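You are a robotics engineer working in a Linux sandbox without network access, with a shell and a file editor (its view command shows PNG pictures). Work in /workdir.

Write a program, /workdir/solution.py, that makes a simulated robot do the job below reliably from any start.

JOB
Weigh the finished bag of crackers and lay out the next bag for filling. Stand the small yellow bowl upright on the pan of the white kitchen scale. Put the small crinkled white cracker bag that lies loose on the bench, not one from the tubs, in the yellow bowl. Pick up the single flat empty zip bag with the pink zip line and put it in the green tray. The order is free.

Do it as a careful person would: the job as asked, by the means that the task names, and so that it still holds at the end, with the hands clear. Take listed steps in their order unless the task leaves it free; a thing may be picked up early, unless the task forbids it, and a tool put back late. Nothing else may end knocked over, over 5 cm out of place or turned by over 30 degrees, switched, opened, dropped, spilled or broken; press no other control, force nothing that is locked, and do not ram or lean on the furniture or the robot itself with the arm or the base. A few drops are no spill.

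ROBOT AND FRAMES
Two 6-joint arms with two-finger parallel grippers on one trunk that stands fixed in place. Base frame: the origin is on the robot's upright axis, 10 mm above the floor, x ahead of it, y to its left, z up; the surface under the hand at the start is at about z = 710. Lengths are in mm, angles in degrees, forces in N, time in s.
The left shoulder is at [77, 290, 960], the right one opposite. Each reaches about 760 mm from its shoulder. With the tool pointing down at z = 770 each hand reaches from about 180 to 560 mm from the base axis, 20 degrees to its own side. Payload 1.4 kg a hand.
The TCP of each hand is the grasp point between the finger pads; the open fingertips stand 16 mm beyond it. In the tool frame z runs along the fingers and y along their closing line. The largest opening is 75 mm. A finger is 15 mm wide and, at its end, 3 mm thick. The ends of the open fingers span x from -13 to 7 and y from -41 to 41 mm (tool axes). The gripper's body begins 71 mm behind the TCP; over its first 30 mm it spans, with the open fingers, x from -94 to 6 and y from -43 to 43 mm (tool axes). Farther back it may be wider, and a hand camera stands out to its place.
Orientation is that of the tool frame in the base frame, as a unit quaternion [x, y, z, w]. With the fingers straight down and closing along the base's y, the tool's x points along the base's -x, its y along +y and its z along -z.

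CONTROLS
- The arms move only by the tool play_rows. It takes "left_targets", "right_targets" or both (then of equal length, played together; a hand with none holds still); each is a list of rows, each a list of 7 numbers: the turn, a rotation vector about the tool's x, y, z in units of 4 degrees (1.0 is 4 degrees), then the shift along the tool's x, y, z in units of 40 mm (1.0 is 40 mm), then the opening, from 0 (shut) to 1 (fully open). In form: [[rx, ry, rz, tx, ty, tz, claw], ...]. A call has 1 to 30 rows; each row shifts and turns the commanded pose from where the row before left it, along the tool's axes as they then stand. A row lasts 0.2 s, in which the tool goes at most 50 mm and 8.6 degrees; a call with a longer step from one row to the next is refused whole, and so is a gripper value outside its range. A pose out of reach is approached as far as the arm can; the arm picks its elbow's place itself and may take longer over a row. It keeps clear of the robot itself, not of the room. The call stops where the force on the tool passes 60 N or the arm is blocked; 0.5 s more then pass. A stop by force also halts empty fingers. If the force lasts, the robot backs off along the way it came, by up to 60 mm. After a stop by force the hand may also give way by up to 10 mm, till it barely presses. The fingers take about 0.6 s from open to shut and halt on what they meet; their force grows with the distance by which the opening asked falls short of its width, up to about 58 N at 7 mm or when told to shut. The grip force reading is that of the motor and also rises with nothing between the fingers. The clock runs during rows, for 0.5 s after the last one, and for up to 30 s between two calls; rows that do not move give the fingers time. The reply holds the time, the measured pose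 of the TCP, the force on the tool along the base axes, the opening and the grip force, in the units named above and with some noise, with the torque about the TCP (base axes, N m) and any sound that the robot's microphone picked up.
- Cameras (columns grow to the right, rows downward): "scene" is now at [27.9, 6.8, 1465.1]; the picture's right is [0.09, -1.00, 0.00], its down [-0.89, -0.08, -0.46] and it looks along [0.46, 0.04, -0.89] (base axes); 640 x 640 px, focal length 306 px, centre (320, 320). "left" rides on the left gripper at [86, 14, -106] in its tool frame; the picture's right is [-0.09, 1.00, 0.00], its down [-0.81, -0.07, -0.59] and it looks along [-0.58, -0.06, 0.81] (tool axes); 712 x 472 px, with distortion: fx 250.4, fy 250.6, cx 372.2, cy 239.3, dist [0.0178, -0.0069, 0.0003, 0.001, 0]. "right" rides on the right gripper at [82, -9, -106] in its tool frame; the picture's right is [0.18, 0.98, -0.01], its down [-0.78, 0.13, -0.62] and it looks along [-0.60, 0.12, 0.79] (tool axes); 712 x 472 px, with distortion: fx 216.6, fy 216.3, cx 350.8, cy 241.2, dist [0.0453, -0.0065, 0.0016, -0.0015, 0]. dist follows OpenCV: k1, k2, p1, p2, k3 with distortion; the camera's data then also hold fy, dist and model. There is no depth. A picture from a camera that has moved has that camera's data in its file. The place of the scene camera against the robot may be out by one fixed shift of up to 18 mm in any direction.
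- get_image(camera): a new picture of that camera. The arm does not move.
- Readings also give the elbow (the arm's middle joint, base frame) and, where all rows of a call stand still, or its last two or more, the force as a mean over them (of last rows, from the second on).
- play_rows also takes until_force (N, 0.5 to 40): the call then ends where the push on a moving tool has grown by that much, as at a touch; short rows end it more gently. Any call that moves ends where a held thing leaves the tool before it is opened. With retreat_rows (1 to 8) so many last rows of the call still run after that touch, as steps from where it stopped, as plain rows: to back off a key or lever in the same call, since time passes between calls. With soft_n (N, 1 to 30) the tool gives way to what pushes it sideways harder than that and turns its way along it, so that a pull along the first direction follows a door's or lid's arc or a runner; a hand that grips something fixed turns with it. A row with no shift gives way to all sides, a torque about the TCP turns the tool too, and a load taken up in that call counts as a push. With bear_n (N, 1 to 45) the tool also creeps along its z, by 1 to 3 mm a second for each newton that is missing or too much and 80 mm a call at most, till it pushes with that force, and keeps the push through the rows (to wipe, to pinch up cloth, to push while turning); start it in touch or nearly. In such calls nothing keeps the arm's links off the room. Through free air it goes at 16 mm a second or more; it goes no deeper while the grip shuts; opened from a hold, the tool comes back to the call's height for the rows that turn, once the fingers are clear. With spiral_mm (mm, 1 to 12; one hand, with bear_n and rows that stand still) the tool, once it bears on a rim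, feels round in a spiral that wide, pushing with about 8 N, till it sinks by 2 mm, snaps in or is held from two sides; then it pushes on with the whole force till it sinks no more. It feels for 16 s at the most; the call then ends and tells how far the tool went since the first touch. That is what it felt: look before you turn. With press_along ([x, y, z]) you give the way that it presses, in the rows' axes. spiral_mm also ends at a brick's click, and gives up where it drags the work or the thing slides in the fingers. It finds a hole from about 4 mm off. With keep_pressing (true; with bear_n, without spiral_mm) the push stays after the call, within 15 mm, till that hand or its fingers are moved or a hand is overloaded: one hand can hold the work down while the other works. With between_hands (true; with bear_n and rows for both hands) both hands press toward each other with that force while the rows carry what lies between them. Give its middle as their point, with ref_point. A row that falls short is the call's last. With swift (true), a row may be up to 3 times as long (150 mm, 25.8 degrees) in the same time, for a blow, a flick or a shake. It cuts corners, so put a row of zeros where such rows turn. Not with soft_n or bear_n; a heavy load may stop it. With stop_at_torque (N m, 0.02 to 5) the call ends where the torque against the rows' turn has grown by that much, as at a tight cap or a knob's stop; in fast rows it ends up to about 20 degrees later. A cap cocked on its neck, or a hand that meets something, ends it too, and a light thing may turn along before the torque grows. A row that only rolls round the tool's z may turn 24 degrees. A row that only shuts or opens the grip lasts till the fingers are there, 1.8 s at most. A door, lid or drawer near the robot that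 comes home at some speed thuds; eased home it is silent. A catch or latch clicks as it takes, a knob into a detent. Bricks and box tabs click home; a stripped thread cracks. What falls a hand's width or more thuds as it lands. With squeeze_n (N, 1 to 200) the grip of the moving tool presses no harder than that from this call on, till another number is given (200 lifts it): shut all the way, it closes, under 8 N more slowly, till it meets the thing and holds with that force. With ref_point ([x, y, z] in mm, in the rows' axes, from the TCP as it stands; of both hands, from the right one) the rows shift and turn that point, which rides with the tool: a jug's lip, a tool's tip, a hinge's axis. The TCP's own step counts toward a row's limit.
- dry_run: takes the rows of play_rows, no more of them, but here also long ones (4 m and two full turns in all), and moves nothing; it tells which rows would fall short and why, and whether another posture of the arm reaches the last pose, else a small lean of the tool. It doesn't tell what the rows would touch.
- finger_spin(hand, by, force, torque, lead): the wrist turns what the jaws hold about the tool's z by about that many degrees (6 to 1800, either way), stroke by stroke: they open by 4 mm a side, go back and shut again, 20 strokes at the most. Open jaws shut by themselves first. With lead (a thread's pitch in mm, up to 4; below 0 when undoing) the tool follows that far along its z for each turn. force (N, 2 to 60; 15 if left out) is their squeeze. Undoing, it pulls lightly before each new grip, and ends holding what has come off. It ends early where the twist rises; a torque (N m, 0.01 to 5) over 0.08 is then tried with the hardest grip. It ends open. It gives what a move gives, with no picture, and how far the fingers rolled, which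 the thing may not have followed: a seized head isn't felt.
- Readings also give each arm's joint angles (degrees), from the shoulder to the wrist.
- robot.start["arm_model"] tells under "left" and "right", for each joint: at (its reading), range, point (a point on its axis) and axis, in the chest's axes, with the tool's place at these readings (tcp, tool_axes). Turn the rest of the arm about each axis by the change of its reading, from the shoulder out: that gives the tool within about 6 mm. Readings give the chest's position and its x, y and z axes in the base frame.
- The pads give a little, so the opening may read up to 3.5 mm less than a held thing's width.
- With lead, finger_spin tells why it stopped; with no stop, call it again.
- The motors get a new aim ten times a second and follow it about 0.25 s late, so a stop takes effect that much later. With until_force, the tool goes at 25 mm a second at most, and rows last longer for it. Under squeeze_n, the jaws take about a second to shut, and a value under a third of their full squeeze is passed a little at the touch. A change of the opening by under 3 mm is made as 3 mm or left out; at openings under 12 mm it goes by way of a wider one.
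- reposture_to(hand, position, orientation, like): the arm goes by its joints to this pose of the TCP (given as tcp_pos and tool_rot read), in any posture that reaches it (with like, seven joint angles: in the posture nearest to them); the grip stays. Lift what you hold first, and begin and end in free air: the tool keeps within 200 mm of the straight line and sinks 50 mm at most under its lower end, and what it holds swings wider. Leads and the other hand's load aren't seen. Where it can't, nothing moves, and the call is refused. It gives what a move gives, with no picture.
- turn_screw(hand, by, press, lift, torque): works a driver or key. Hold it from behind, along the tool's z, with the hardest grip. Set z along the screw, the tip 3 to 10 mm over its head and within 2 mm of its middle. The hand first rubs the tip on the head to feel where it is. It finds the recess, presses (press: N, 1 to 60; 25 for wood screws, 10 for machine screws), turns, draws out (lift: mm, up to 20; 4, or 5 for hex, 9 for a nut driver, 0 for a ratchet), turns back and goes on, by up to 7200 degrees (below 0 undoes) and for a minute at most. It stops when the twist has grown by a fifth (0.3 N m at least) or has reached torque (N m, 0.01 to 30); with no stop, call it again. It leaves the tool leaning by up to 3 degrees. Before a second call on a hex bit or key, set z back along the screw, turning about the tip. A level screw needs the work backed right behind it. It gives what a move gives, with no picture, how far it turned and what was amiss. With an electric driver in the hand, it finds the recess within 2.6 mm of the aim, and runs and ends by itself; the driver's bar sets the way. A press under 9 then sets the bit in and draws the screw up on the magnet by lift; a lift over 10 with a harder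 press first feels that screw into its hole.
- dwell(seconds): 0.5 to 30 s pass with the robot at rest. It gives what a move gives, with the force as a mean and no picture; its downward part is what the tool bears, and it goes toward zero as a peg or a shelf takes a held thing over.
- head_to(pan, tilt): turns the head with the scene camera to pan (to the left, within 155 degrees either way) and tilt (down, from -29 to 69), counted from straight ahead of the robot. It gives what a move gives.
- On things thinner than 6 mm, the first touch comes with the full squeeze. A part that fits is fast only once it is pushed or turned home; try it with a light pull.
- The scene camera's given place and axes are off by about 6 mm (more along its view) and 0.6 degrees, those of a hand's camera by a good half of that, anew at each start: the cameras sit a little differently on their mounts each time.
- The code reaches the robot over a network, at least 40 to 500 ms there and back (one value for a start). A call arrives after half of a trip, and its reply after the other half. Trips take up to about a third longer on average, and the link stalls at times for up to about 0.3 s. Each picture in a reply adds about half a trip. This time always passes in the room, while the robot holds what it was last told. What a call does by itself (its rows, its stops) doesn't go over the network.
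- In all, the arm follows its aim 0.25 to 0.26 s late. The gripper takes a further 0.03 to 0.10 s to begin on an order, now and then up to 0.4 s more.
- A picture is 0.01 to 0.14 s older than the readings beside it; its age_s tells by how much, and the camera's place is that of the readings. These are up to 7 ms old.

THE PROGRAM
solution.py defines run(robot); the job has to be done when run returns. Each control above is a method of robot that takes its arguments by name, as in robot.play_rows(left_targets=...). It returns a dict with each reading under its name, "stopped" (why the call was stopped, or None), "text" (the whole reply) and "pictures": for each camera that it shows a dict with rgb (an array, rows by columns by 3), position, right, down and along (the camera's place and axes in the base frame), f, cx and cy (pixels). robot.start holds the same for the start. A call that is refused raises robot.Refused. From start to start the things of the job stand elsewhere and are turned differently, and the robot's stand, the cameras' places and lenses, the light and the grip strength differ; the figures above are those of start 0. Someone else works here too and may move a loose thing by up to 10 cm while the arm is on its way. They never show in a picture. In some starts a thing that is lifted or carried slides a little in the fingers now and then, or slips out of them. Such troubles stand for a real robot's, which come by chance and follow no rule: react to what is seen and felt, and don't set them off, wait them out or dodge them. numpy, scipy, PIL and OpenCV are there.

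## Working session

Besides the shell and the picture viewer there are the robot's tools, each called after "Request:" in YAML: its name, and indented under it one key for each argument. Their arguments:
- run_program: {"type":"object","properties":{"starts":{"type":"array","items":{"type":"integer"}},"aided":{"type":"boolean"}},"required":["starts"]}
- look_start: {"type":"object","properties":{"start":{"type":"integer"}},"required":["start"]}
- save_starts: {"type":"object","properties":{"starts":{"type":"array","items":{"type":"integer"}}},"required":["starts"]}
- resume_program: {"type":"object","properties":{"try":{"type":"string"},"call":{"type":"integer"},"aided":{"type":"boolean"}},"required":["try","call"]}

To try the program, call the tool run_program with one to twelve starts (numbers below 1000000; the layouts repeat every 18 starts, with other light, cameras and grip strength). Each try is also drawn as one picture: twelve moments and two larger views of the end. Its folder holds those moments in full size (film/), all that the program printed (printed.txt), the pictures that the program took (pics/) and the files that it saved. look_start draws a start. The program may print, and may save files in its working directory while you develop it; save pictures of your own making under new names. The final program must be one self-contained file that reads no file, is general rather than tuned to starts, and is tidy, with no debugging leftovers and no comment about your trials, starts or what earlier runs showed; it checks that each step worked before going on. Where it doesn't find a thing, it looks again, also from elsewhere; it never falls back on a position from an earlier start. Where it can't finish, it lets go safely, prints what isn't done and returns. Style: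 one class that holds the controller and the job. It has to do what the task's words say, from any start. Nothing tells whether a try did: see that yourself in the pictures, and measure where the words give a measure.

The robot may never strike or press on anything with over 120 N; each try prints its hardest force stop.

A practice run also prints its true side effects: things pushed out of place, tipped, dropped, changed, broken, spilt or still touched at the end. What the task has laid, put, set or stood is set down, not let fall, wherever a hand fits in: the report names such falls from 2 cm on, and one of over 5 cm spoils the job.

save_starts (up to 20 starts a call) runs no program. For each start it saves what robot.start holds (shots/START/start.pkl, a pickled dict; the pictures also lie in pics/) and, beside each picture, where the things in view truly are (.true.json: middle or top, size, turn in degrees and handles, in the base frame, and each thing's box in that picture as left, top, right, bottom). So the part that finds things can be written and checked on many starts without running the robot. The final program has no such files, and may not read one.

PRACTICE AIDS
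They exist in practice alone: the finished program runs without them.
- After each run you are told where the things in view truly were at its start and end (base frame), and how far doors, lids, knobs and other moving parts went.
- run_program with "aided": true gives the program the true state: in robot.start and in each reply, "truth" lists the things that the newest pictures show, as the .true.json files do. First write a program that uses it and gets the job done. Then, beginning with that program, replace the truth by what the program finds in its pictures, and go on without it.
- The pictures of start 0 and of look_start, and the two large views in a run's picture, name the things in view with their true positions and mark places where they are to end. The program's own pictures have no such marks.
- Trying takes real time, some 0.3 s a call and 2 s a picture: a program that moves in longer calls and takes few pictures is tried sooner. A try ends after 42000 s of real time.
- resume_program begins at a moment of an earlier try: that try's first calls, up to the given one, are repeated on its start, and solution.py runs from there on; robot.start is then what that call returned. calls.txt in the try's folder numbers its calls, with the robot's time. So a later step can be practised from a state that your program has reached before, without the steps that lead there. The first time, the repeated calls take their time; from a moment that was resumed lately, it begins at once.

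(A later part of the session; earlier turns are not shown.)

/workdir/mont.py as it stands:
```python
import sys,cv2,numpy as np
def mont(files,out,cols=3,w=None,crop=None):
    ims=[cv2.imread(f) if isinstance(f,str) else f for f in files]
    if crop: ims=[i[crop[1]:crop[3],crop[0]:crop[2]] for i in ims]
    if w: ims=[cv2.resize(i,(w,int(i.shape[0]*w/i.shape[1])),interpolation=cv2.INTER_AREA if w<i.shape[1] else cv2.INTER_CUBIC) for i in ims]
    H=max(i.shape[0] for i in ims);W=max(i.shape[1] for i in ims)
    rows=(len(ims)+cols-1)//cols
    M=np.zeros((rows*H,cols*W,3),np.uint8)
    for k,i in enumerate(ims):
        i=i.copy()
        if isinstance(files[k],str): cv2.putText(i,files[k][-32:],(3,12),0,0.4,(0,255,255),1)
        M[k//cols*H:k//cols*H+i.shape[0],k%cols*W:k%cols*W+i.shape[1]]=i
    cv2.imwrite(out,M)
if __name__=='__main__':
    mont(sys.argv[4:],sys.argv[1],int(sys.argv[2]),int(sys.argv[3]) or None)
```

```bash
cd /workdir && cat src/d_job.py src/z_debug.py; cat dev/sm.sh; cat dev/vs.py; cat dev/ed.py
```

```text
    # --------------------------------------------------------------- the steps

    def approach(self, name):
        """Bring an open hand to just over a thing, following it if it has been moved."""
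        grip = self.plan(name, SIDES)
        hand = grip.hand
        self.gap[hand] = TAKE_GAP[name]
        heights = [HOVER, CLOSE]
        for _ in range(8):
            pos, rot = self.grip_pose(grip)
            self.travel(hand, pos - heights[0] * rot[:, 2], rot, within=heights[0] / 8)
            if name not in self.look(hand).seen:
                raise RuntimeError(f"the {name} is not where it was")
            new_pos, new_rot = self.grip_pose(grip)
            cramped = np.isinf(self.strain(hand, name, new_pos[None], new_rot[None], self.gap[hand])[0])
            if cramped or np.linalg.norm(new_pos - pos) > 14 or np.linalg.norm(self.degrees(new_rot @ rot.T)) > 8:
                self.rise(hand, HOVER + FINGERTIP)
                self.look("scene")
                grip, heights = self.plan(name, [hand]), [HOVER, CLOSE]
            elif heights.pop(0) == CLOSE:
                return grip
        raise RuntimeError(f"the {name} does not keep still")

    def press(self, hand, depth):
        """Go down till the fingertips bear on something, and command that much deeper.

        The soft arm gives way outward as it presses, so the command also draws it in.
        """
        for _ in range(4):
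            if self.nudge(hand, -7 * UP)[2] > -4:
                break
        out = (self.pose(hand)[0] - [60, 300 * SIDES[hand], 0]) * [1, 1, 0]
        self.nudge(hand, -depth * (UP + 0.7 * out / np.linalg.norm(out)))

    def take(self, name):
        grip = self.approach(name)
        hand = grip.hand
        pos, rot = self.grip_pose(grip)
        self.handled.add(name)
        self.move(hand, pos + (4 * UP if name == "zip bag" else 0), rot, step=8, within=2)
        self.load = grip
        if name == "cracker bag":
            self.fingers(hand, CRACKER_GAP, stages=3, squeeze_n=200)
        elif name == "bowl":
            self.fingers(hand, 0, squeeze_n=25)
        else:
            self.press(hand, 13)
            self.fingers(hand, 0, stages=5, squeeze_n=200)
        if name in BAGS:
            self.cov[self.slot[name][6:], self.slot[name][6:]] += 10 ** 2

    def check_load(self):
        """See that the thing is still in the fingers, and how the bowl now hangs there."""
        grip = self.load
        view = self.look(grip.hand)
        pos, rot = self.pose(grip.hand)
        if grip.name == "cracker bag":
            patch = np.array(list(product(range(-25, 1, 5), range(-15, 16, 5), [5])))
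            pixels = self.project(view, pos + patch @ rot.T).T[::-1]
            held = map_coordinates(view.white.view(np.uint8), pixels, order=0).mean() > 0.4
        else:
            held = self.reading[f"{grip.hand}_finger_gap"] > 0.5
        if not held:
            self.unload()
            raise RuntimeError(f"the {grip.name} is not in the fingers")
        if grip.name == "bowl" and "bowl" in view.seen:
            foot, axes = self.frame("bowl")
            grip.offset, grip.axes = (pos - foot) @ axes, axes.T @ rot

    def best_put(self):
        """The pose that sets the load down, and the first pose on the way there."""
        grip = self.load
        cost, pos, rots = self.puts(grip, self.pose(grip.hand)[1], self.endings(grip.name))
        for k in np.argsort(cost)[:min(12, np.isfinite(cost).sum())]:
            poses = self.route(grip.hand, pos[k] + CARRY[grip.name] * UP, rots[k], then=[(pos[k], rots[k])])
            if poses:
                return pos[k], rots[k], poses[0]
        raise RuntimeError(f"there is no clear way to the {GOALS[grip.name]}")

    def carry(self):
        """Take the load low over the bench to its goal, looking again on the way."""
        name, hand = self.load.name, self.load.hand
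        level = self.endings(name)[1][0, 2] - self.state[0]
        self.rise(hand, level + self.load.offset[2] + CARRY[name], step=10)
        for _ in range(12):
            self.look("scene")
            self.check_load()
            pos, rot, goal = self.best_put()
            here = self.pose(hand)
            left = max(np.linalg.norm(pos[:2] - here[0][:2]), 2 * np.linalg.norm(self.degrees(rot @ here[1].T)))
            if left < 14:
                return pos, rot
            stop, turned = self.between(here, goal, 1 + int(left / 130))[0]
            self.move(hand, np.r_[stop[:2], goal[0][2]], turned, step=20, within=6)
        raise RuntimeError(f"the {GOALS[name]} does not keep still")

    def put(self, pos, rot):
        name, hand = self.load.name, self.load.hand
        self.move(hand, pos + CARRY[name] / 2 * UP, rot, step=10, within=5)
        self.move(hand, pos, rot, step=6, within=5)
        if name == "zip bag":
            self.press(hand, 6)  # so that the opening fingers smooth the fold out again
        self.release()

    def unload(self):
        """Enter the load as lying under the hand."""
        name = self.load.name
        foot, axes = self.held_frame()
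        yaw = np.degrees(np.arctan2(axes[1, 0], axes[0, 0]))
        self.assume(name, [*foot[:2], self.rest_height(name, foot), 0, 0, yaw], [15, 15, 1, 1, 1, 15])
        self.load = None

    def release(self):
        """Open the fingers and draw them back along themselves."""
        name, hand = self.load.name, self.load.hand
        self.unload()
        self.fingers(hand, DROP_GAP[name], stages=4)
        pos, rot = self.pose(hand)
        self.move(hand, pos - 45 * rot[:, 2], rot, step=8, within=12)

    def let_go(self):
        """Set down what a hand may still hold, where it is."""
        if self.load:
            name, hand = self.load.name, self.load.hand
            foot = self.held_frame()[0]
            pos, rot = self.pose(hand)
            drop = foot[2] - self.state[0] - self.rest_height(name, foot) - 2
            self.move(hand, pos - drop * UP, rot, step=8, within=10)
            self.release()

    # ----------------------------------------------------------------- the job

    def survey(self):
        """Look at the bench with the hands out of the way; returns what was seen."""
        for hand in SIDES:
            self.park(hand)
        seen = set(self.look("scene").seen)
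        for hand, x, y, yaw in (("right", 390, -150, 10), ("left", 370, 230, -10), ("right", 420, -320, -10)):
            if len(seen) == len(SHAPES):
                break
            self.gap[hand] = FULL_GAP
            self.travel(hand, np.array([x, y, self.state[0] + 250]), self.tool(yaw), within=30)
            seen.update(self.look(hand).seen)
            self.park(hand)
        return seen

    def in_place(self, name):
        foot = self.frame(name)[0]
        if name == "bowl":
            return np.linalg.norm(foot[:2] - self.pan()[:2]) < 22
        return self.outside(GOALS[name], foot) < -40

    def work(self):
        self.reading = self.robot.head_to(pan=0, tilt=64)
        for hand in SIDES:
            first = self.picture(hand)
            self.park(hand)
            self.calibrate(hand, [first, self.picture(hand)])
        tries, undone = dict.fromkeys(GOALS, 0), list(GOALS)
        for _ in range(20):
            try:
                self.let_go()
                seen = self.survey()
                undone = [name for name in GOALS if not ({name, GOALS[name]} <= seen and self.in_place(name))]
                ready = [name for name in undone if {name, GOALS[name]} <= seen and tries[name] < 6]
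                if not ready:
                    break
                name = min(ready, key=lambda other: tries[other] // 3)
                tries[name] += 1
                self.take(name)
                self.put(*self.carry())
            except (RuntimeError, self.robot.Refused) as trouble:
                print(f"Starting over: {trouble}")
        for name in undone:
            print(f"Not done: the {name} is not seen at the {GOALS[name]}.")


def run(robot):
    Job(robot).work()


import pickle, time
np.set_printoptions(precision=1, suppress=True, linewidth=200)
TN = {'bowl': 'small yellow bowl', 'scale': 'kitchen scale', 'cracker bag': 'fresh cracker bag', 'zip bag': 'empty zip bag', 'tray': 'green tray'}
class Spy:
    def __init__(s, robot):
        s.r = robot; s.start = robot.start; s.Refused = robot.Refused; s.truth = {}; s.tr(robot.start); s.calls = 0
    def tr(s, r):
        for o in r.get('truth', []): s.truth[o['name']] = o
    def __getattr__(s, n):
        def f(**k):
            r = getattr(s.r, n)(**k); s.tr(r); s.last = r; s.calls += 1
            if n == 'dry_run' and 'short' in r['text']: print('   dry:', r['text'][27:110])
            return r
        return f
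class Dbg(Job):
    n = 0
    def __init__(s, r): super().__init__(r); s.log = []
    def ypr(s, R):
        e = Rotation.from_matrix(R @ s.turn(y=180)).as_euler('ZXY', degrees=True); return np.array([e[0], -e[2], -e[1]]).round(0)
    def look(s, camera):
        import copy
        pre = {k: copy.deepcopy(v) for k, v in s.__dict__.items() if k not in ('robot', 'log', 'reading')}
        v = super().look(camera); pic = s.robot.last['pictures'][camera]
        s.log.append(dict(cam=camera, pic=pic, pre=pre, read={k: x for k, x in s.reading.items() if k not in ('pictures', 'truth', 'text')}, truth=dict(s.robot.truth)))
        im = pic['rgb'][:, :, ::-1].copy()
        cv2.drawContours(im, cv2.findContours(v.hidden.astype(np.uint8), cv2.RETR_LIST, cv2.CHAIN_APPROX_SIMPLE)[0], -1, (120, 60, 0), 1)
        for n in s.known:
            for u in s.project(v, s.placed(n, s.contour(SHAPES[n][0])))[::2]:
                cv2.circle(im, tuple(u.round().astype(int).tolist()), 1, ((0, 0, 255) if n != 'zip bag' else (255, 0, 0)) if n in v.seen else (0, 255, 255), -1)
        if camera == 'scene': im = cv2.resize(im[110:428, 80:560], (712, 472))
        cv2.putText(im, f'{s.n} {camera}', (3, 20), 0, .7, (0, 255, 255), 2); cv2.imwrite(f'v{s.n:03d}.jpg', im)
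        t = f"{s.reading['time']:.0f} LOOK {s.n} {camera} z{s.state[0]:.0f} e{s.state[s.slot[camera]]}"
        for n in v.seen:
            x = s.state[s.slot[n]]; t += f" {n[:2]}({x[0]:.0f},{x[1]:.0f},{x[5]:.0f}" + (f" h{x[2]:.0f} t{x[3]:.0f},{x[4]:.0f}" if abs(x[2:5]).max() > 2 else '') + ')'
        print(t); s.n += 1
        return v
    def move(s, hand, pos, rot, *a, **k):
        c = s.robot.calls
        try: super().move(hand, pos, rot, *a, **k)
        finally:
            p, R = s.pose(hand); print(f"  mv {hand[0]} {(pos - s.state[0] * UP).round(0)} {s.ypr(rot)} x{s.robot.calls - c} err {p - pos} {s.degrees(R @ rot.T)} F{np.round(s.reading[hand + '_wrist_force'])} g{s.reading[hand + '_finger_gap']}")
    def nudge(s, hand, shift, *a, **k):
        d = super().nudge(hand, shift, *a, **k); print('  nudge', shift, d, 'z', (s.pose(hand)[0][2] - s.state[0]).round(1), s.ypr(s.pose(hand)[1]), s.reading[hand + '_wrist_force']); return d
    def fingers(s, hand, gap, *a, **k):
        super().fingers(hand, gap, *a, **k); print('  fingers', gap, s.reading[hand + '_finger_gap'], s.reading[hand + '_grasp_force'])
    def plan(s, name, hands, *a, **k):
        t = time.time(); g = super().plan(name, hands, *a, **k); p, R = s.grip_pose(g)
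        print(f'PLAN {name} {g.hand} cost {g.cost:.1f} off {g.offset} ypr {s.ypr(R)} loc {s.ypr(g.axes)}', {n[:2]: int(r[0]) for n, r in s.room(g.hand, p[None], R[None], TAKE_GAP[name]).items() if r[0] < 60}, f'{time.time() - t:.1f}s'); return g
    def calibrate(s, hand, v):
        super().calibrate(hand, v); print('MOUNT', hand, s.mount[hand])
def run(robot):
    j = Dbg(Spy(robot))
    try: j.work()
    finally:
        print('END time', j.reading['time'], 'calls', j.robot.calls); pickle.dump(j.log, open('log.pkl', 'wb'))
# summary of a batch
for d in /workdir/runs/$1_*; do echo "== $d"; grep -E "^(PLAN|Start|Not|END|Trace|[A-Za-z]*Error)|${2:-XXXX}" $d/printed.txt | cut -c1-${3:-150}; echo "dry fails $(grep -c dry: $d/printed.txt)"; done
import sys; sys.path[:0]=['/workdir']
from mont import *; import glob
# usage: cols width run:idx,idx run:idx ...
fs=[]
for a in sys.argv[3:]:
    r,i=a.split(':'); F=sorted(glob.glob(f'/workdir/runs/*{r}/v*.jpg')); fs+=[F[k] for k in eval('['+i+']')]
mont([cv2.imread(f) for f in fs],'/workdir/tmp/a.png',int(sys.argv[1]),int(sys.argv[2]))
class F:
    def __init__(s,n): s.p=f'/workdir/src/{n}.py'; s.t=open(s.p).read()
    def __enter__(s): return s
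    def __exit__(s,e,*a):
        if e is None: open(s.p,'w').write(s.t)
    def rep(s,a,b):
        assert a in s.t,a; s.t=s.t.replace(a,b)
    def fn(s,name,new):
        import re
        i=s.t.index(f'    def {name}('); m=re.search(r'\n(    def |    @|    # ---|\ndef )',s.t[i:]); k=i+m.start()+1 if m else len(s.t)
        s.t=s.t[:i]+(new.strip('\n')+'\n\n' if new else '')+s.t[k:]
```

```bash
cd /workdir; cat dev/off.py; ls runs; ls shots | head -40
```

```text
import sys; sys.path[:0]=['/workdir','/workdir/dev']
import pickle,glob,time,numpy as np,cv2
from mont import mont
exec(''.join(open(f'/workdir/src/{n}.py').read() for n in('a_head','b_see','c_move','d_job')))
np.set_printoptions(precision=1,suppress=True,linewidth=200)
def truth(T):
    o={}
    for k,n in(('bowl','small yellow bowl'),('scale','kitchen scale'),('cracker bag','fresh cracker bag')): o[k]=np.array([*T[n]['centre'][:2],T[n].get('yaw',0)+90])
    C=np.array(T['empty zip bag']['own_corners']); e=C[2]+C[3]-C[0]-C[1]; o['zip bag']=np.array([*C.mean(0)[:2],np.degrees(np.arctan2(e[1],e[0]))])
    t=T['green tray']; o['tray']=np.array([*t['top'][:2],t['yaw']])
    return o,T['small yellow bowl']['foot_top_z'][0]
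class Fake:
    def __init__(s,L): s.start=L[0]['read']
    def get_image(s,camera): return {'pictures':{camera:s.e['pic']}}
def draw(j,v,rgb):
    im=rgb[:,:,::-1].copy(); im[v.hidden]=im[v.hidden]//2+np.uint8([60,0,0])
    for n in j.known:
        for r in SHAPES[n][:1+(n=='tub')]:
            for u in j.project(v,j.placed(n,j.contour(r)))[::2]: cv2.circle(im,tuple(u.round().astype(int).tolist()),1,((0,0,255) if n!='zip bag' else (255,0,0)) if n in v.seen else (0,255,255),-1)
    return im
def replay(f,cb):
    L=pickle.load(open(f,'rb'))['log']; r=Fake(L); j=Job(r)
    for i,e in enumerate(L):
        r.e=e; j.reading=e['read']; v=j.look(e['cam']); cb(j,v,e,i,L)
import copy
def truth_fit(j,v,T,z):
    k=copy.copy(j); k.state=j.state.copy(); c=k.slot[v.camera]
    names=[n for n in T if n!='tray']; ref=[n for n in v.seen if n in names]
    if ref: k.state[c[:2]]+=np.mean([T[n][:2]-k.state[k.slot[n][:2]] for n in ref],0)
    k.state[c[2]]+=z-k.state[0]; k.state[0]=z
    for n in T: k.state[k.slot[n]]=[*T[n][:2],0,0,0,T[n][2],0,0]
    for span in(10,7,5,3,3,3):
        cover={n:k.silhouette(v,n,1) for n in list(T)+['tub']}; H=np.diag([.003]*3+[.03]*3); g=-H@k.state[c]
        for n in names:
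            fo=k.edges(v,n,np.any([v.hidden]+[cover[o] for o in cover if o!=n and n!='bowl'],0),span)
            if len(fo[0])<5: continue
            m=k.misfit(v,n,*fo); J=np.zeros((len(m),6))
            for a,i in enumerate(c):
                k.state[i]+=.01; J[:,a]=(k.misfit(v,n,*fo)-m)/.01; k.state[i]-=.01
            w=1/(1+(m/span*4)**2); H+=J.T*w@J; g-=J.T*w@m
        k.state[c]+=np.linalg.solve(H,g)
    return k
002_start1
003_start0
004_start0
005_start0
005_start1
005_start4
005_start7
006_start0
007_start0
008_start0
010_start0
011_start0
012_start0
013_start19
013_start20
013_start21
013_start23
013_start26
013_start28
013_start29
013_start30
013_start32
013_start33
013_start34
013_start35
014_start32
015_start20
015_start21
015_start22
015_start30
0
1
10
1000
11
12
13
14
15
16
17
18
19
2
22
3
30
4
48
5
500012
6
7
8
9
```

```bash
cd /workdir && cat runs/015_start22/printed.txt | cut -c1-220 | tail -90
```

```text
  mv l [270. 460. 285.] [-0.  0. -0.] x1 err [-0.4  0.  -0.5] [0.8 0.  0.2] F[-4. -3. -3.] g74.9
MOUNT left [ 2.  -4.8 -1. ]
  mv r [ 270. -460.  285.] [-0.  0. -0.] x1 err [-1.4 -1.4 -1.7] [-0.2  0.1 -0. ] F[-4.  3. -3.] g74.9
MOUNT right [ 0.  -1.6  2. ]
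8 LOOK 0 scene z723 e[ 4.1  1.2 -3.8 -0.   0.1  0. ] bo(322,144,-87) tu(726,143,-90) sc(557,294,-57) tr(707,-229,-35) cr(443,7,65) zi(565,-72,-92)
PLAN cracker bag right cost 1.5 off [ 0.  0. 21.] ypr [65. 24. -0.] loc [-0. 24. -0.] {'cr': 6, 'bo': 48} 2.2s
  mv r [428. -25.  99.] [65. 24. -0.] x1 err [ 0.8 -1.   7.1] [ 0.  -0.1 -0.5] F[-6. -4.  1.] g74.9
16 LOOK 1 right z730 e[ 1.5 -6.5 -2.5 -2.7  3.5 -1.5] bo(319,156,-88) cr(440,20,65) zi(562,-58,-92)
16 LOOK 2 scene z731 e[ 2.6 10.4 -0.   0.1  0.1  0.2] bo(319,156,-86) tu(721,156,-90) sc(553,306,-57) cr(440,20,65)
PLAN cracker bag right cost 0.6 off [ 0.  0. 21.] ypr [65. 24. -0.] loc [-0. 24. -0.] {'cr': 6, 'bo': 47} 1.9s
  mv r [425. -12.  99.] [65. 24. -0.] x1 err [-0.5  0.8 -6.8] [-0.5  0.8  0.2] F[ 2.  1. -1.] g74.9
21 LOOK 3 right z731 e[ 1.2 -7.7 -4.6 -2.6  3.4 -1.4] bo(319,156,-87) sc(552,306,-56) cr(440,20,65) zi(561,-58,-92)
  mv r [435.   9.  47.] [65. 24. -0.] x2 err [0.4 0.8 0.8] [ 0.3 -0.3 -0. ] F[-7. -6.  2.] g74.9
25 LOOK 4 right z731 e[ 1.9 -8.4 -4.5 -2.6  3.2 -1.5] sc(552,306,-56) cr(440,20,65) zi(561,-58,-92)
  mv r [440.  20.  21.] [65. 24. -0.] x3 err [-0.3 -0.  -1.8] [-0.1  0.   0.2] F[2. 1. 0.] g74.9
  fingers 47.0 46.0 0.4
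  mv r [439.  19.  88.] [65. 24. -0.] x2 err [ 0.3 -0.2  1. ] [-0.2  0.1  0. ] F[ 6.  5. -2.] g46.0
35 LOOK 5 scene z731 e[ 3.7 11.1  0.7  0.1  0.2  0.3] bo(319,156,-86) tu(720,157,-90) sc(552,306,-56) tr(703,-214,-34)
35 LOOK 6 right z731 e[ 1.  -7.8 -5.6 -2.7  3.2 -1.4] bo(319,156,-87) zi(561,-58,-92)
  mv r [379.  88.  88.] [62. 24. -0.] x1 err [-0.1 -2.   4.6] [ 0.  -0.1  0.1] F[-4. -5. -1.] g46.0
40 LOOK 7 scene z731 e[ 3.7 10.6  0.3  0.1  0.1  0.2] tu(720,157,-90) sc(552,306,-57) tr(703,-213,-34)
40 LOOK 8 right z731 e[ 2.4 -9.8 -4.8 -3.1  3.  -1.6] zi(561,-58,-92)
  mv r [319. 156.  88.] [60. 24. -0.] x2 err [0.7 1.7 2.9] [ 0.3 -0.3 -0.1] F[ 1. -0.  2.] g46.0
47 LOOK 9 scene z731 e[ 3.3 10.8  0.2  0.1  0.1  0.2] tu(720,157,-90) sc(553,306,-57) tr(703,-214,-34)
47 LOOK 10 right z731 e[ 2.5 -9.6 -7.4 -2.7  4.2 -1.5] bo(385,121,-85)
  mv r [385. 121.  88.] [60. 24. -0.] x1 err [-1.5  0.6 -2.9] [-0.4 -0.1 -0.4] F[-1. -2.  0.] g46.0
52 LOOK 11 scene z731 e[ 3.4 10.6  0.3  0.1  0.1  0.2] tu(720,157,-90) sc(553,306,-57) tr(703,-214,-34)
52 LOOK 12 right z731 e[-1.4 -6.1 -3.3 -4.5  5.5 -1.8] bo(392,120,-83)
  mv r [392. 120.  59.] [60. 24. -0.] x1 err [0.6 1.8 2. ] [ 0.1 -0.2  0.2] F[2. 3. 2.] g46.0
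  mv r [392. 120.  30.] [60. 24. -0.] x1 err [0.4 1.  1.3] [ 0.  -0.1  0.1] F[-1. -0.  2.] g46.0
  fingers 64.0 64.2 0.0
  mv r [382. 104.  70.] [60. 24. -0.] x2 err [-0.5 -1.7 -0.8] [-0.3  0.1 -0.2] F[ 4.  6. -3.] g64.2
  mv r [382. 103. 105.] [60. 24. -0.] x1 err [-0.6 -4.1 -3. ] [-0.4  0.5 -0.1] F[-1. -0. -2.] g64.2
  mv r [ 270. -460.  269.] [-0.  0. -0.] x1 err [ 1.5  3.9 -1.4] [ 1.  -0.8  0.3] F[-3.  4. -4.] g64.2
71 LOOK 13 scene z730 e[ 3.2 11.   1.5  0.1  0.2  0.3] bo(397,119,-80) tu(720,157,-90) sc(552,307,-57) tr(704,-214,-34) cr(398,118,60 h9 t0,0) zi(561,-58,-92)
PLAN bowl left cost 1.3 off [-54.6 -31.5  40. ] ypr [40.  0. 30.] loc [120.   0.  30.] {'cr': 25, 'bo': -12} 2.6s
  mv l [328. 199. 114.] [40.  0. 30.] x1 err [ 1.4 -1.7  7.8] [-0.6 -0.7 -0.2] F[0. 2. 3.] g32.5
77 LOOK 14 left z729 e[-1.6  3.4  1.8  1.2 -3.2 -1.2] bo(398,117,-86) cr(390,111,70 h9 t0,0) zi(562,-60,-92)
  mv l [355. 181.  64.] [33.  0. 30.] x2 err [-0.7  0.7 -2.4] [ 0.1  0.1 -0.3] F[-1. -0. -0.] g32.5
81 LOOK 15 left z729 e[-3.5  2.8  1.3  1.1 -3.5 -1.3] bo(398,117,-88) cr(395,114,70 h9 t0,0) zi(562,-60,-92)
  mv l [364. 170.  40.] [32.  0. 30.] x2 err [ 0.1 -0.1 -0. ] [-0.3 -0.2 -0.1] F[-2. -0.  2.] g32.5
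  fingers 0 8.8 31.1
  mv l [364. 169.  78.] [32.  0. 30.] x1 err [-4.9  1.  -5.8] [0.2 1.  0. ] F[ 1. -1. -4.] g8.8
89 LOOK 16 scene z729 e[4.6 8.2 0.2 0.1 0.2 0.3] bo(396,118,-88 h31 t-1,2) tu(720,155,-90) tr(704,-216,-34) cr(398,113,70 h41 t0,0) zi(562,-60,-92)
89 LOOK 17 left z729 e[-3.4  2.3  1.2  1.1 -3.5 -1.3] bo(387,124,-87 h34 t-5,3)
  mv l [438. 267.  78.] [30.  2. 28.] x2 err [1.7 0.7 0.4] [ 0.3 -0.   0.2] F[-3. -2.  0.] g8.6
96 LOOK 18 scene z729 e[4.5 7.9 0.3 0.1 0.2 0.3] bo(474,218,-87 h36 t2,1) tu(720,155,-90) tr(704,-216,-34) cr(475,212,70 h48 t0,0) zi(562,-60,-92)
96 LOOK 19 left z729 e[-3.6  2.3  1.2  1.4 -2.9 -1.5] bo(462,227,-86 h41 t-2,3) cr(471,221,-10 h48 t0,0) zi(562,-61,-92)
  mv l [521. 360.  76.] [24.  6. 27.] x1 err [-2.5 -1.9  0.1] [-0.3  0.2 -0.3] F[-10.  -4.   0.] g8.6
103 LOOK 20 scene z729 e[4.4 7.7 0.5 0.1 0.2 0.3] bo(550,309,-86 h33 t4,1) tu(720,155,-90) tr(704,-215,-34) cr(548,299,70 h47 t0,0) zi(562,-60,-92)
103 LOOK 21 left z729 e[-2.7  5.5  0.6  1.2 -2.2 -1.9] bo(538,324,-86 h39 t0,2) sc(552,304,-57) zi(561,-61,-92)
  mv l [524. 358.  64.] [20.  7. 28.] x1 err [ 1.4  2.8 -0.2] [0.  0.1 0.6] F[-6. -2.  1.] g8.6
  mv l [524. 358.  54.] [20.  7. 28.] x4 err [ 2.1 -2.3  2.8] [-0.9 -0.6  0.2] F[2. 2. 5.] g8.8
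  fingers 32.0 31.7 0.1
  mv l [508. 377.  83.] [20.  6. 25.] x2 err [-0.   1.3  2.8] [ 0.4 -0.3  0.1] F[ 2.  0. -2.] g31.7
  mv l [508. 379. 105.] [20.  6. 25.] x1 err [-0.5 -0.3 -3.2] [-0.   0.2 -0. ] F[-0. -1. -2.] g31.7
  mv l [270. 460. 271.] [-0.  0. -0.] x1 err [3.9 1.7 2.6] [ 0.4 -1.5  0.5] F[5. 2. 2.] g31.7
121 LOOK 22 scene z730 e[ 4.1  8.6 -0.2  0.1  0.2  0.3] bo(549,309,-86 h18 t1,0) tu(719,155,-90) sc(552,304,-57) tr(703,-215,-34) cr(552,307,70 h27 t0,0) zi(561,-60,-92)
PLAN zip bag right cost 16.6 off [-22.8 -21.1  17.6] ypr [-22.  25.   0.] loc [70. 25. -0.] {'tu': 40, 'tr': 22} 2.5s
  mv r [508. -23.  95.] [-22.  25.   0.] x1 err [ 2.3 -5.3  2.8] [ 0.7 -0.1 -0.1] F[-9. -7.  0.] g32.0
129 LOOK 23 right z730 e[ 3.1 -6.3 -5.2 -1.3  2.9 -1.3] zi(561,-60,-92)
  mv r [530. -32.  43.] [-22.  25.   0.] x2 err [ 1.3 -2.1  1.2] [-0.2  0.  -0.3] F[-2. -2.  1.] g32.0
132 LOOK 24 right z729 e[ 1.9 -4.4 -4.9 -1.4  2.7 -1.4] zi(561,-60,-92)
  mv r [541. -37.  22.] [-22.  25.   0.] x3 err [ 0.6 -0.1  0.8] [0.4 0.3 0. ] F[-2. -2.  1.] g32.0
  nudge [-0. -0. -7.] [ 1.4  1.3 -0.6] z 21.8 [-22.  25.  -0.] [-0.8, -0.6, 2.4]
  nudge [ -8.   -4.4 -13. ] [-1.1 -0.8 -5.3] z 16.5 [-22.  26.  -1.] [5.8, 4.7, 4.7]
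  fingers 0 0.0 39.1
  mv r [542. -38.  87.] [-22.  26.  -1.] x2 err [-0.7 -0.1 -0.4] [-0.   0.5 -0. ] F[ 3.  1. -2.] g0.0
150 LOOK 25 scene z730 e[ 3.7  8.9 -0.2  0.1  0.2  0.2] bo(549,310,-83 h18 t1,0) tu(719,155,-90) sc(552,304,-57) cr(552,307,70 h27 t0,0)
150 LOOK 26 right z730 e[ 2.  -4.4 -4.8 -1.4  2.7 -1.4]
Starting over: the zip bag is not in the fingers
  mv r [541. -38. 105.] [-22.  26.  -1.] x1 err [1.2 1.2 1. ] [ 0.2 -0.4  0.2] F[ 8.  6. -2.] g0.0
  mv r [ 270. -460.  270.] [-0.  0. -0.] x1 err [-2.8  0.9 -0.1] [ 0.8 -0.9 -0.6] F[-3.  3. -3.] g0.0
160 LOOK 27 scene z730 e[ 3.4  8.8 -0.3  0.1  0.2  0.2] bo(549,310,-82 h18 t1,0) tu(719,155,-90) sc(552,304,-57) tr(703,-216,-34) cr(552,307,70 h27 t0,0) zi(565,-54,-101)
Starting over: no hand has a clear way to take the zip bag to the tray
160 LOOK 28 scene z730 e[ 3.2  8.7 -0.5  0.1  0.1  0.2] bo(549,310,-81 h17 t1,0) tu(719,155,-90) sc(552,304,-57) tr(703,-216,-34) cr(552,307,70 h27 t0,0) zi(565,-54,-101)
Starting over: no hand has a clear way to take the zip bag to the tray
160 LOOK 29 scene z730 e[ 3.   8.6 -0.6  0.1  0.1  0.2] bo(549,310,-80 h17 t1,0) tu(720,155,-90) sc(552,304,-57) tr(703,-216,-34) cr(552,307,70 h26 t0,0) zi(565,-54,-101)
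Starting over: no hand has a clear way to take the zip bag to the tray
160 LOOK 30 scene z730 e[ 2.9  8.5 -0.7  0.1  0.1  0.2] bo(550,310,-80 h17 t1,0) tu(720,155,-90) sc(552,304,-57) tr(703,-216,-34) cr(552,308,70 h26 t0,0) zi(565,-54,-101)
Starting over: no hand has a clear way to take the zip bag to the tray
160 LOOK 31 scene z730 e[ 2.8  8.5 -0.8  0.1  0.1  0.2] bo(550,310,-79 h17 t1,0) tu(720,155,-90) sc(552,304,-57) tr(703,-216,-34) cr(552,308,70 h26 t0,0) zi(565,-54,-101)
Starting over: no hand has a clear way to take the zip bag to the tray
160 LOOK 32 scene z730 e[ 2.6  8.4 -0.9  0.1  0.1  0.2] bo(550,310,-78 h17 t1,0) tu(720,155,-90) sc(552,304,-57) tr(703,-216,-34) cr(553,308,70 h26 t0,0) zi(565,-54,-101)
Not done: the zip bag is not seen at the tray.
END time 159.7 calls 117
```

```bash
cd /workdir && python3 dev/vs.py 3 600 015_start22:22,23,24,26,27,10
```

```text
(no output)
```

View /workdir/tmp/a.png

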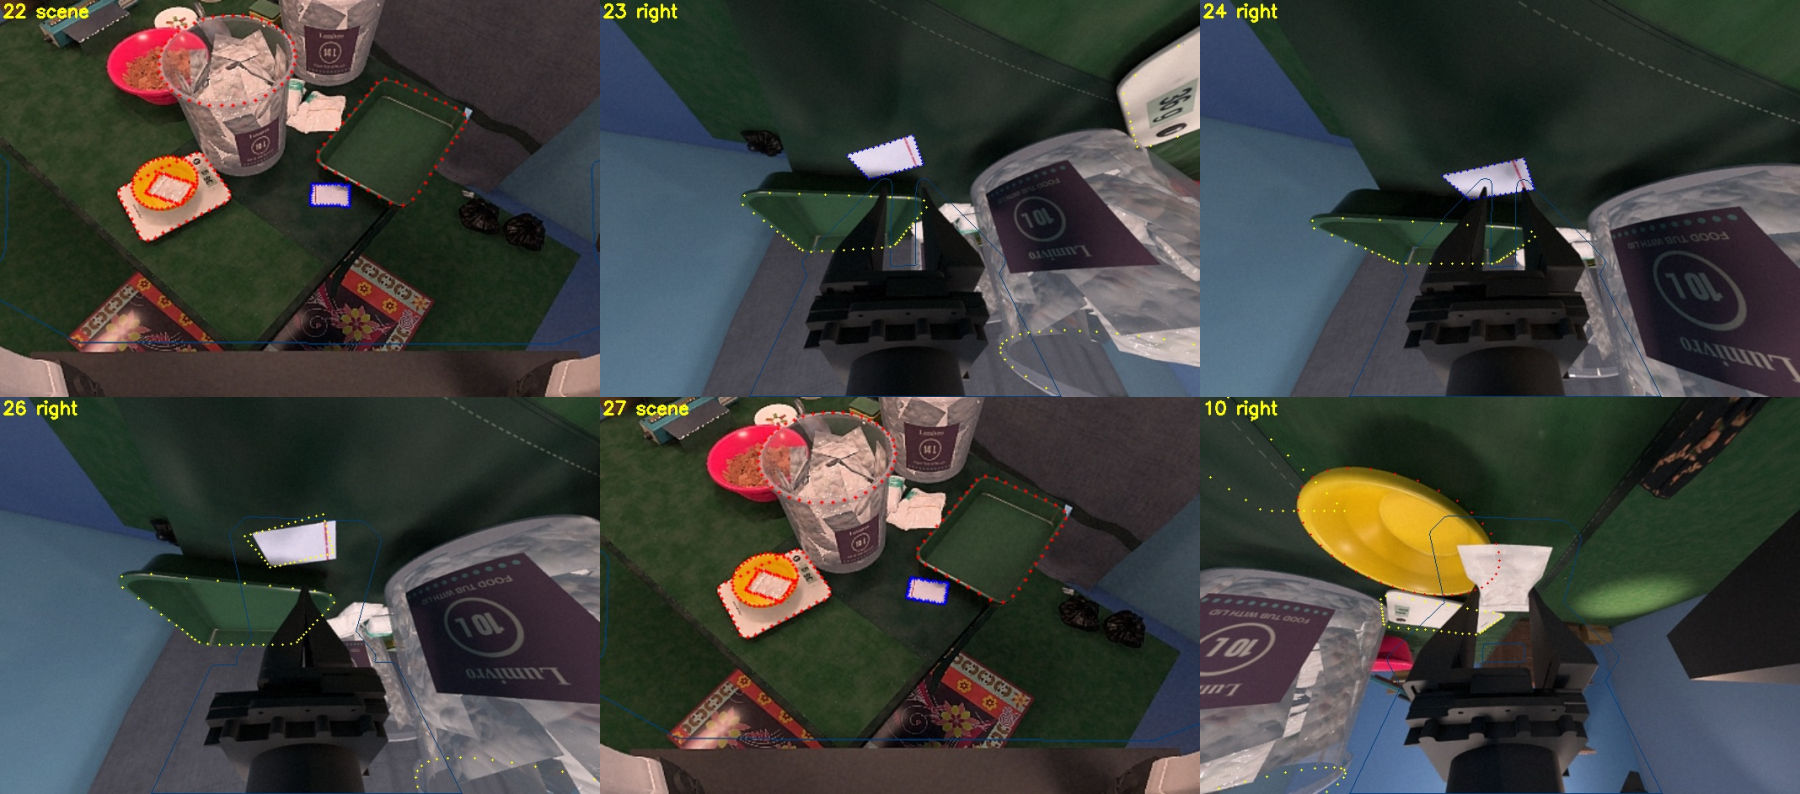

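```bash
cd /workdir && grep -E "LOOK|Start|PLAN|Not" runs/015_start30/printed.txt | cut -c1-200; python3 dev/vs.py 3 600 015_start30:0,1,2,3,-1,-2
```

```text
10 LOOK 0 scene z719 e[ 2.5  0.6 -1.7 -0.1  0.1 -0. ] bo(298,117,-87) tu(646,85,-90) sc(451,259,-32) tr(588,-248,-53) cr(366,-86,13) zi(478,-125,-95)
PLAN cracker bag right cost 0.8 off [ 0.  0. 21.] ypr [13. 12. -0.] loc [-0. 12. -0.] {'cr': 6, 'tr': 21} 2.2s
18 LOOK 1 right z724 e[-5.  -1.8 -1.4 -1.4  0.8  1. ] bo(308,120,-87) cr(375,-81,13) zi(487,-119,-95)
23 LOOK 2 right z725 e[-5.2 -1.2 -2.6 -1.2  0.6  1.1] cr(375,-81,13) zi(487,-119,-95)
32 LOOK 3 scene z724 e[11.   2.  -1.   0.2 -0.1  0. ] bo(308,121,-84) tu(654,89,-90) sc(461,263,-32)
32 LOOK 4 right z724 e[-7.6 -1.1 -3.  -1.2  0.6  0.9] bo(308,121,-85) sc(460,263,-32)
40 LOOK 5 scene z724 e[12.3  1.5 -0.1  0.3 -0.   0. ] bo(308,121,-83) tu(653,89,-90) sc(460,263,-32) tr(373,195,-129)
40 LOOK 6 right z725 e[-4.7  3.5 -2.9 -3.6  0.  -0.1] bo(307,121,-83)
46 LOOK 7 scene z724 e[12.5  0.6 -0.1  0.3  0.   0.1] tu(653,89,-90) tr(371,182,-138)
46 LOOK 8 right z724 e[-4.7  3.6 -3.  -3.6  0.  -0.1]
65 LOOK 9 scene z724 e[13.2  0.   1.   0.4  0.1  0.1] bo(307,121,-81) tu(653,89,-90) sc(460,264,-32) tr(373,195,-130) cr(310,118,50 h9 t0,0)
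72 LOOK 10 right z724 e[-9.  14.   5.7 -2.5  0.8  0. ] bo(307,121,-81) sc(460,264,-32) cr(317,91,40 h9 t0,0)
80 LOOK 11 left z723 e[-3.6 -2.8  0.8  0.   0.2 -0.8] bo(310,123,-80) sc(463,266,-32) cr(314,120,50 h9 t0,0)
87 LOOK 12 right z723 e[-6.7 15.5  5.  -2.5  0.8 -0.1]
PLAN bowl left cost 3.1 off [-63.   0.  40.] ypr [10.  0. 30.] loc [90.  0. 30.] {'tr': 22, 'sc': 26, 'bo': -12, 'cr': 22} 0.6s
95 LOOK 13 left z723 e[-1.6  0.7  6.8  0.9  0.4  1. ] bo(310,123,-80) sc(463,266,-32) cr(301,114,50 h9 t0,0)
98 LOOK 14 left z722 e[-3.3  4.8  7.   1.4  0.8  1.5] bo(310,123,-80) cr(310,104,60 h9 t0,0)
108 LOOK 15 scene z722 e[16.   1.7  1.8  0.4  0.2  0. ] bo(309,123,-80 h33 t-3,1) tu(656,91,-90) sc(463,266,-32) tr(376,199,-130) cr(309,118,50 h43 t0,0)
108 LOOK 16 left z723 e[-3.3  3.7  6.9  1.4  0.7  1.6] bo(303,131,-80 h39 t-4,4) cr(312,126,-20 h43 t0,0)
115 LOOK 17 scene z723 e[15.9  1.7  1.8  0.4  0.2  0. ] bo(386,192,-80 h37 t0,-0) tu(656,91,-90) tr(376,199,-130) cr(385,185,-110 h53 t0,0)
115 LOOK 18 left z723 e[-3.1  3.6  6.7  1.3  0.7  1.5] bo(374,204,-81 h46 t-2,2) cr(384,200,-190 h53 t0,0)
123 LOOK 19 scene z723 e[15.6  1.7  1.8  0.4  0.2  0.1] bo(455,266,-81 h35 t2,-0) tu(655,91,-90) sc(462,266,-32) tr(375,199,-130) cr(460,262,-270 h47 t0,0)
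123 LOOK 20 left z723 e[-2.9  3.7  6.4  1.3  0.6  1.3] bo(442,276,-81 h40 t1,1) sc(462,266,-32) cr(452,272,-350 h47 t0,0)
146 LOOK 21 scene z722 e[16.5  2.2  1.8  0.3  0.2  0. ] bo(439,279,-72 h18 t1,-0) tu(656,90,-90) sc(464,266,-32) tr(377,200,-130) cr(441,276,-420 h27 t0,0)
153 LOOK 22 right z722 e[-3.7 14.7  9.  -2.1  1.3 -0. ] bo(439,279,-71 h17 t1,-0) sc(463,266,-33) cr(439,272,-400 h27 t0,0)
162 LOOK 23 left z722 e[ 1.4  4.8 -1.1 -1.6  1.5  0.6] bo(439,279,-71 h18 t1,-0) sc(463,267,-33) cr(443,280,-430 h26 t0,0)
168 LOOK 24 right z722 e[-3.9 14.3  9.  -2.1  1.3  0. ]
Not done: the zip bag is not seen at the tray.
```

View /workdir/tmp/a.png

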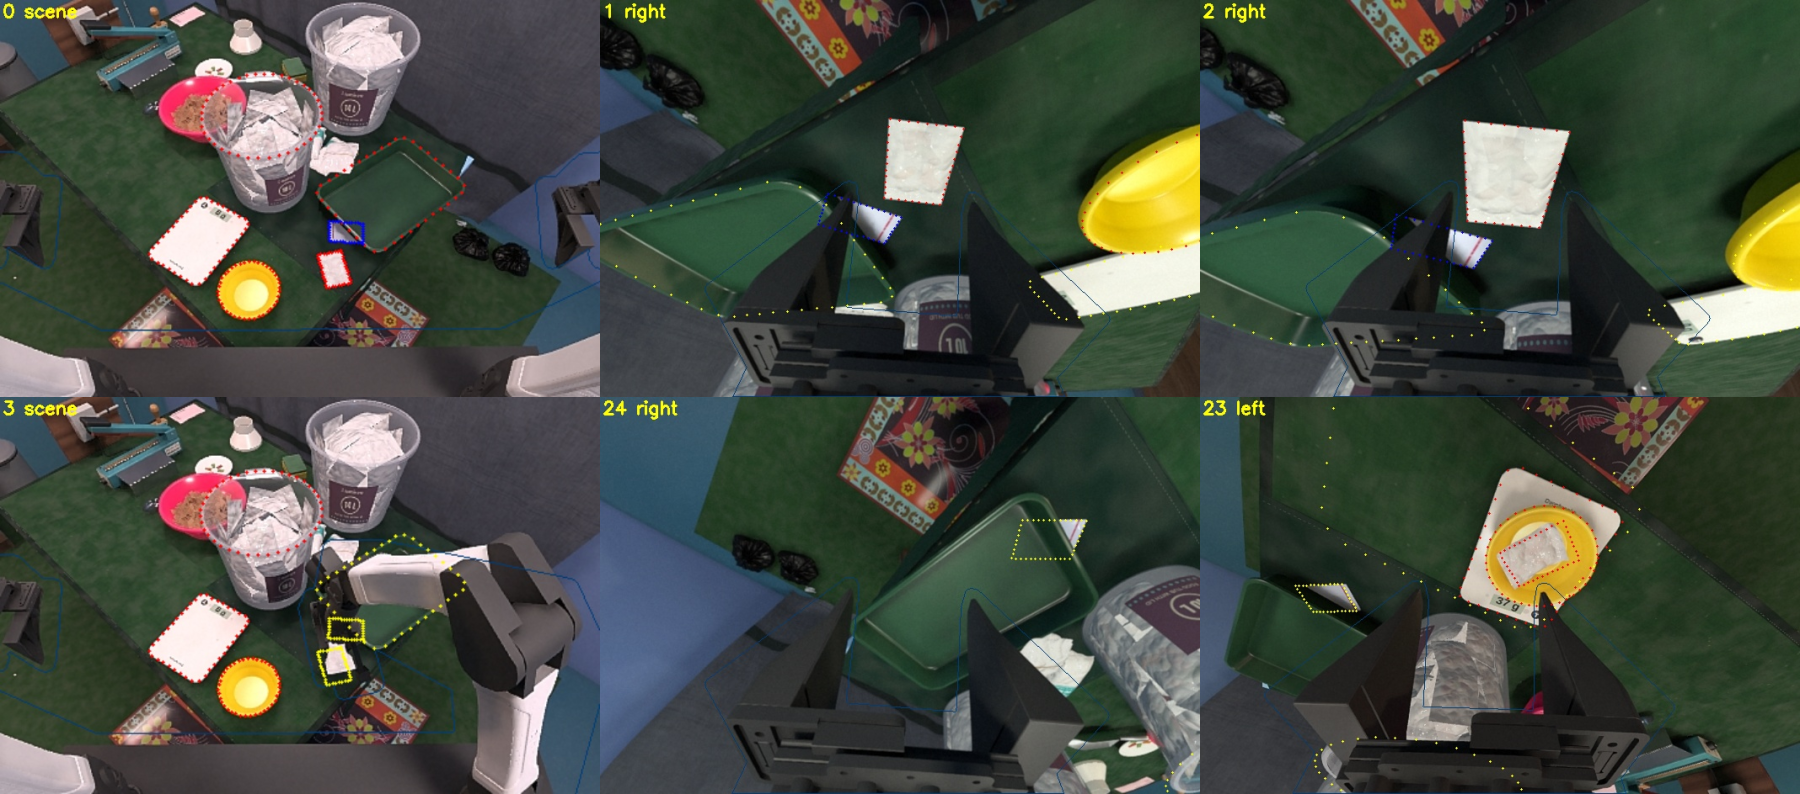

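```bash
cd /workdir && ls . dev tmp exp 2>/dev/null | head -80; grep -l bear_n -r --include=*.py . | head -20; grep -h bear_n runs/*/calls.txt | cut -c1-200 | head; ls runs/015_start22 | head -60; head -5 runs/015_start22/calls.txt
```

```text
.:
__pycache__
dev
mk.sh
mont.py
pics
runs
shots
solution.py
src
start0
tmp

dev:
e1.py
e2.py
e3.py
e4.py
e5.py
e6.py
ed.py
ext.py
kin.py
lib.py
mk.sh
off.py
s1.py
show.py
sm.sh
vis.py
vs.py

tmp:
a.png
b.png
c.png
cal.py
cal2.py
f1.py
f2.py
g1.py
ims.pkl
m1.py
m2.py
o1.py
p1.py
v.py
./runs/006_start0/solution.py
calls.txt
film
film.png
log.pkl
pics
printed.txt
solution.py
v000.jpg
v001.jpg
v002.jpg
v003.jpg
v004.jpg
v005.jpg
v006.jpg
v007.jpg
v008.jpg
v009.jpg
v010.jpg
v011.jpg
v012.jpg
v013.jpg
v014.jpg
v015.jpg
v016.jpg
v017.jpg
v018.jpg
v019.jpg
v020.jpg
v021.jpg
v022.jpg
v023.jpg
v024.jpg
v025.jpg
v026.jpg
v027.jpg
v028.jpg
v029.jpg
v030.jpg
v031.jpg
v032.jpg
1 1.2 s head_to
2 1.3 s get_image
3 1.6 s dry_run
4 4.0 s play_rows
5 4.2 s get_image
```

```bash
cd /workdir && grep -n -B12 -A10 bear_n runs/006_start0/solution.py | cut -c1-200 | tail -50; cut -c1-260 runs/006_start0/printed.txt | tail -30
```

```text
65-    d=Dev(robot)
66-    d.move(left=([270,400,1000],ori()),right=([270,-400,1000],ori()),hold=2)
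67-    d.pic('scene','park')
68-    T=d.truth
69-    z=T['small yellow bowl']['foot_top_z'][0]
70-    C=np.array(T['empty zip bag']['own_corners']); zp=C.mean(0); e=C[1]-C[0]; yaw=np.degrees(np.arctan2(e[1],e[0]))
71-    tr=np.array(T['green tray']['top'])
72-    def Z(): print('   ',{k:T['empty zip bag'][k] for k in('centre','own_corners','top_z','lies_open')})
73-    R=ori(yaw,15)
74-    d.move(right=([330,-150,z+200],R),left=([300,50,z+110],ori(-30,25)),claw={'right':.6})
75-    d.move(right=(zp+[-5,0,35],R),hold=2); d.pic('right')
76-    d.move(right=(zp+[-5,0,0],R),step=3,opt=dict(until_force=5)); d.pic('right'); d.pic('left'); Z()
77:    d.r=robot.play_rows(right_targets=[[0,0,0,0,0,0,.6]]*5,bear_n=4); d.say('right'); d.pic('right')
78:    d.r=robot.play_rows(right_targets=[[0,0,0,0,0,0,c] for c in (.5,.4,.3,.2,.1,0,0,0)],bear_n=4); d.say('right'); d.pic('right'); d.pic('left'); Z()
79-    d.P['right']=d.pos('right'); d.claw['right']=0
80-    d.move(right=(zp+[-20,0,130],R),step=15,hold=2); d.pic('right'); d.pic('left'); Z()
81-    R=ori(0,20)
82-    d.move(right=(tr+[-20,0,130],R),step=20); d.pic('right')
83-    d.move(right=(tr+[-20,0,30],R),step=5,opt=dict(until_force=8)); d.pic('right'); Z()
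84-    d.move(right=(d.P['right'],R),claw={'right':.7},hold=3); d.pic('right'); Z()
85-    d.move(right=(tr+[-60,0,150],R),step=20); d.pic('right'); Z()
86-    d.save()
3.0 left cmd [ 270.  400. 1000.] err [ 0.4 -0.9 -0.4] [ 0.5 -0.1  0.2] F [-3.1, -0.7, -0.9] [-2.9, -0.99, -1.68] gap 74.9 0.1 
3.0 right cmd [ 270. -400. 1000.] err [-1.3  0.9  1.2] [-0.5 -0.1 -0.5] F [-2.1, 1.8, -0.8] [-2.77, 1.61, -2.48] gap 74.9 0.1 
6.6 right cmd [ 330. -150.  910.] err [-3.1 -2.2 -0.4] [0.  0.5 0.2] F [-3.8, -3.2, -1.1]  gap 45.0 0.1 
6.6 left cmd [300.  50. 820.] err [-2.6  1.4  0.8] [-0.2  0.4 -0.1] F [0.5, 0.5, -0.3]  gap 74.9 0.0 
9.2 right cmd [ 468.2 -100.   746. ] err [-1.9 -2.   0.6] [-0.4  0.1 -0.2] F [-4.6, -1.1, 1.7] [-5.78, -1.89, 1.63] gap 45.0 0.0 
10.6 right cmd [ 468.2 -100.   711. ] err [-1.9 -1.4 32.4] [-0.4 -0.1 -0.2] F [-0.2, -0.6, -0.7]  gap 45.0 0.1 stopped in row 3 (right hand): the force on the tool changed by as much as was asked; the commanded pose now lies on the row's line, as far along as 
    {'centre': [473.0, -99.0, 711.0], 'own_corners': [[437.0, -142.0, 711.0], [499.0, -149.0, 711.0], [509.0, -58.0, 711.0], [448.0, -51.0, 711.0]], 'top_z': 712.0, 'lies_open': 1.0}
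12.5 right cmd [ 466.4 -101.4  743.4] err [ 3.5 -0.1 -8.7] [ 0.2  0.1 -0.1] F [-7.0, -3.0, 2.7] [-6.18, -2.48, 2.21] gap 45.0 0.1 
15.0 right cmd [ 466.4 -101.4  743.4] err [  6.    0.6 -18.7] [0.3 0.1 0.3] F [-3.3, -2.0, 1.4] [-5.22, -2.05, 2.14] gap 0.0 44.5 
    {'centre': [473.0, -99.0, 711.0], 'own_corners': [[437.0, -142.0, 711.0], [499.0, -149.0, 711.0], [509.0, -58.0, 711.0], [448.0, -51.0, 711.0]], 'top_z': 712.0, 'lies_open': 1.0}
17.9 right cmd [ 453.2 -100.   841. ] err [  1.8  -4.1 -11.1] [-0.4  1.   0.4] F [-0.3, -0.2, -1.6] [1.5, 0.24, -2.51] gap 0.0 44.9 
    {'centre': [473.0, -99.0, 711.0], 'own_corners': [[437.0, -142.0, 711.0], [499.0, -149.0, 711.0], [509.0, -58.0, 711.0], [448.0, -51.0, 711.0]], 'top_z': 712.0, 'lies_open': 1.0}
21.3 right cmd [ 579. -285.  844.] err [3.  0.1 1.1] [ 0.  -0.3  0. ] F [-10.8, 0.4, -1.1]  gap 0.0 44.2 
26.0 right cmd [ 579. -285.  744.] err [ 7.  -0.7  3.2] [ 0.1 -0.7 -0.1] F [3.1, 0.3, 0.5]  gap 0.0 44.4 
    {'centre': [473.0, -99.0, 711.0], 'own_corners': [[437.0, -142.0, 711.0], [499.0, -149.0, 711.0], [509.0, -58.0, 711.0], [448.0, -51.0, 711.0]], 'top_z': 712.0, 'lies_open': 1.0}
28.0 right cmd [ 579. -285.  744.] err [ 4.9 -0.6 -0.1] [ 0.2 -0.6 -0.1] F [0.6, 0.0, 0.5] [2.07, 0.22, 0.82] gap 52.2 0.0 
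    {'centre': [473.0, -99.0, 711.0], 'own_corners': [[437.0, -142.0, 711.0], [499.0, -149.0, 711.0], [509.0, -58.0, 711.0], [448.0, -51.0, 711.0]], 'top_z': 712.0, 'lies_open': 1.0}
30.3 right cmd [ 539. -285.  864.] err [  2.8  -2.1 -12. ] [ 0.2  0.5 -0.1] F [-4.9, 0.8, -0.5]  gap 52.2 0.2 
    {'centre': [473.0, -99.0, 711.0], 'own_corners': [[437.0, -142.0, 711.0], [499.0, -149.0, 711.0], [509.0, -58.0, 711.0], [448.0, -51.0, 711.0]], 'top_z': 712.0, 'lies_open': 1.0}
```

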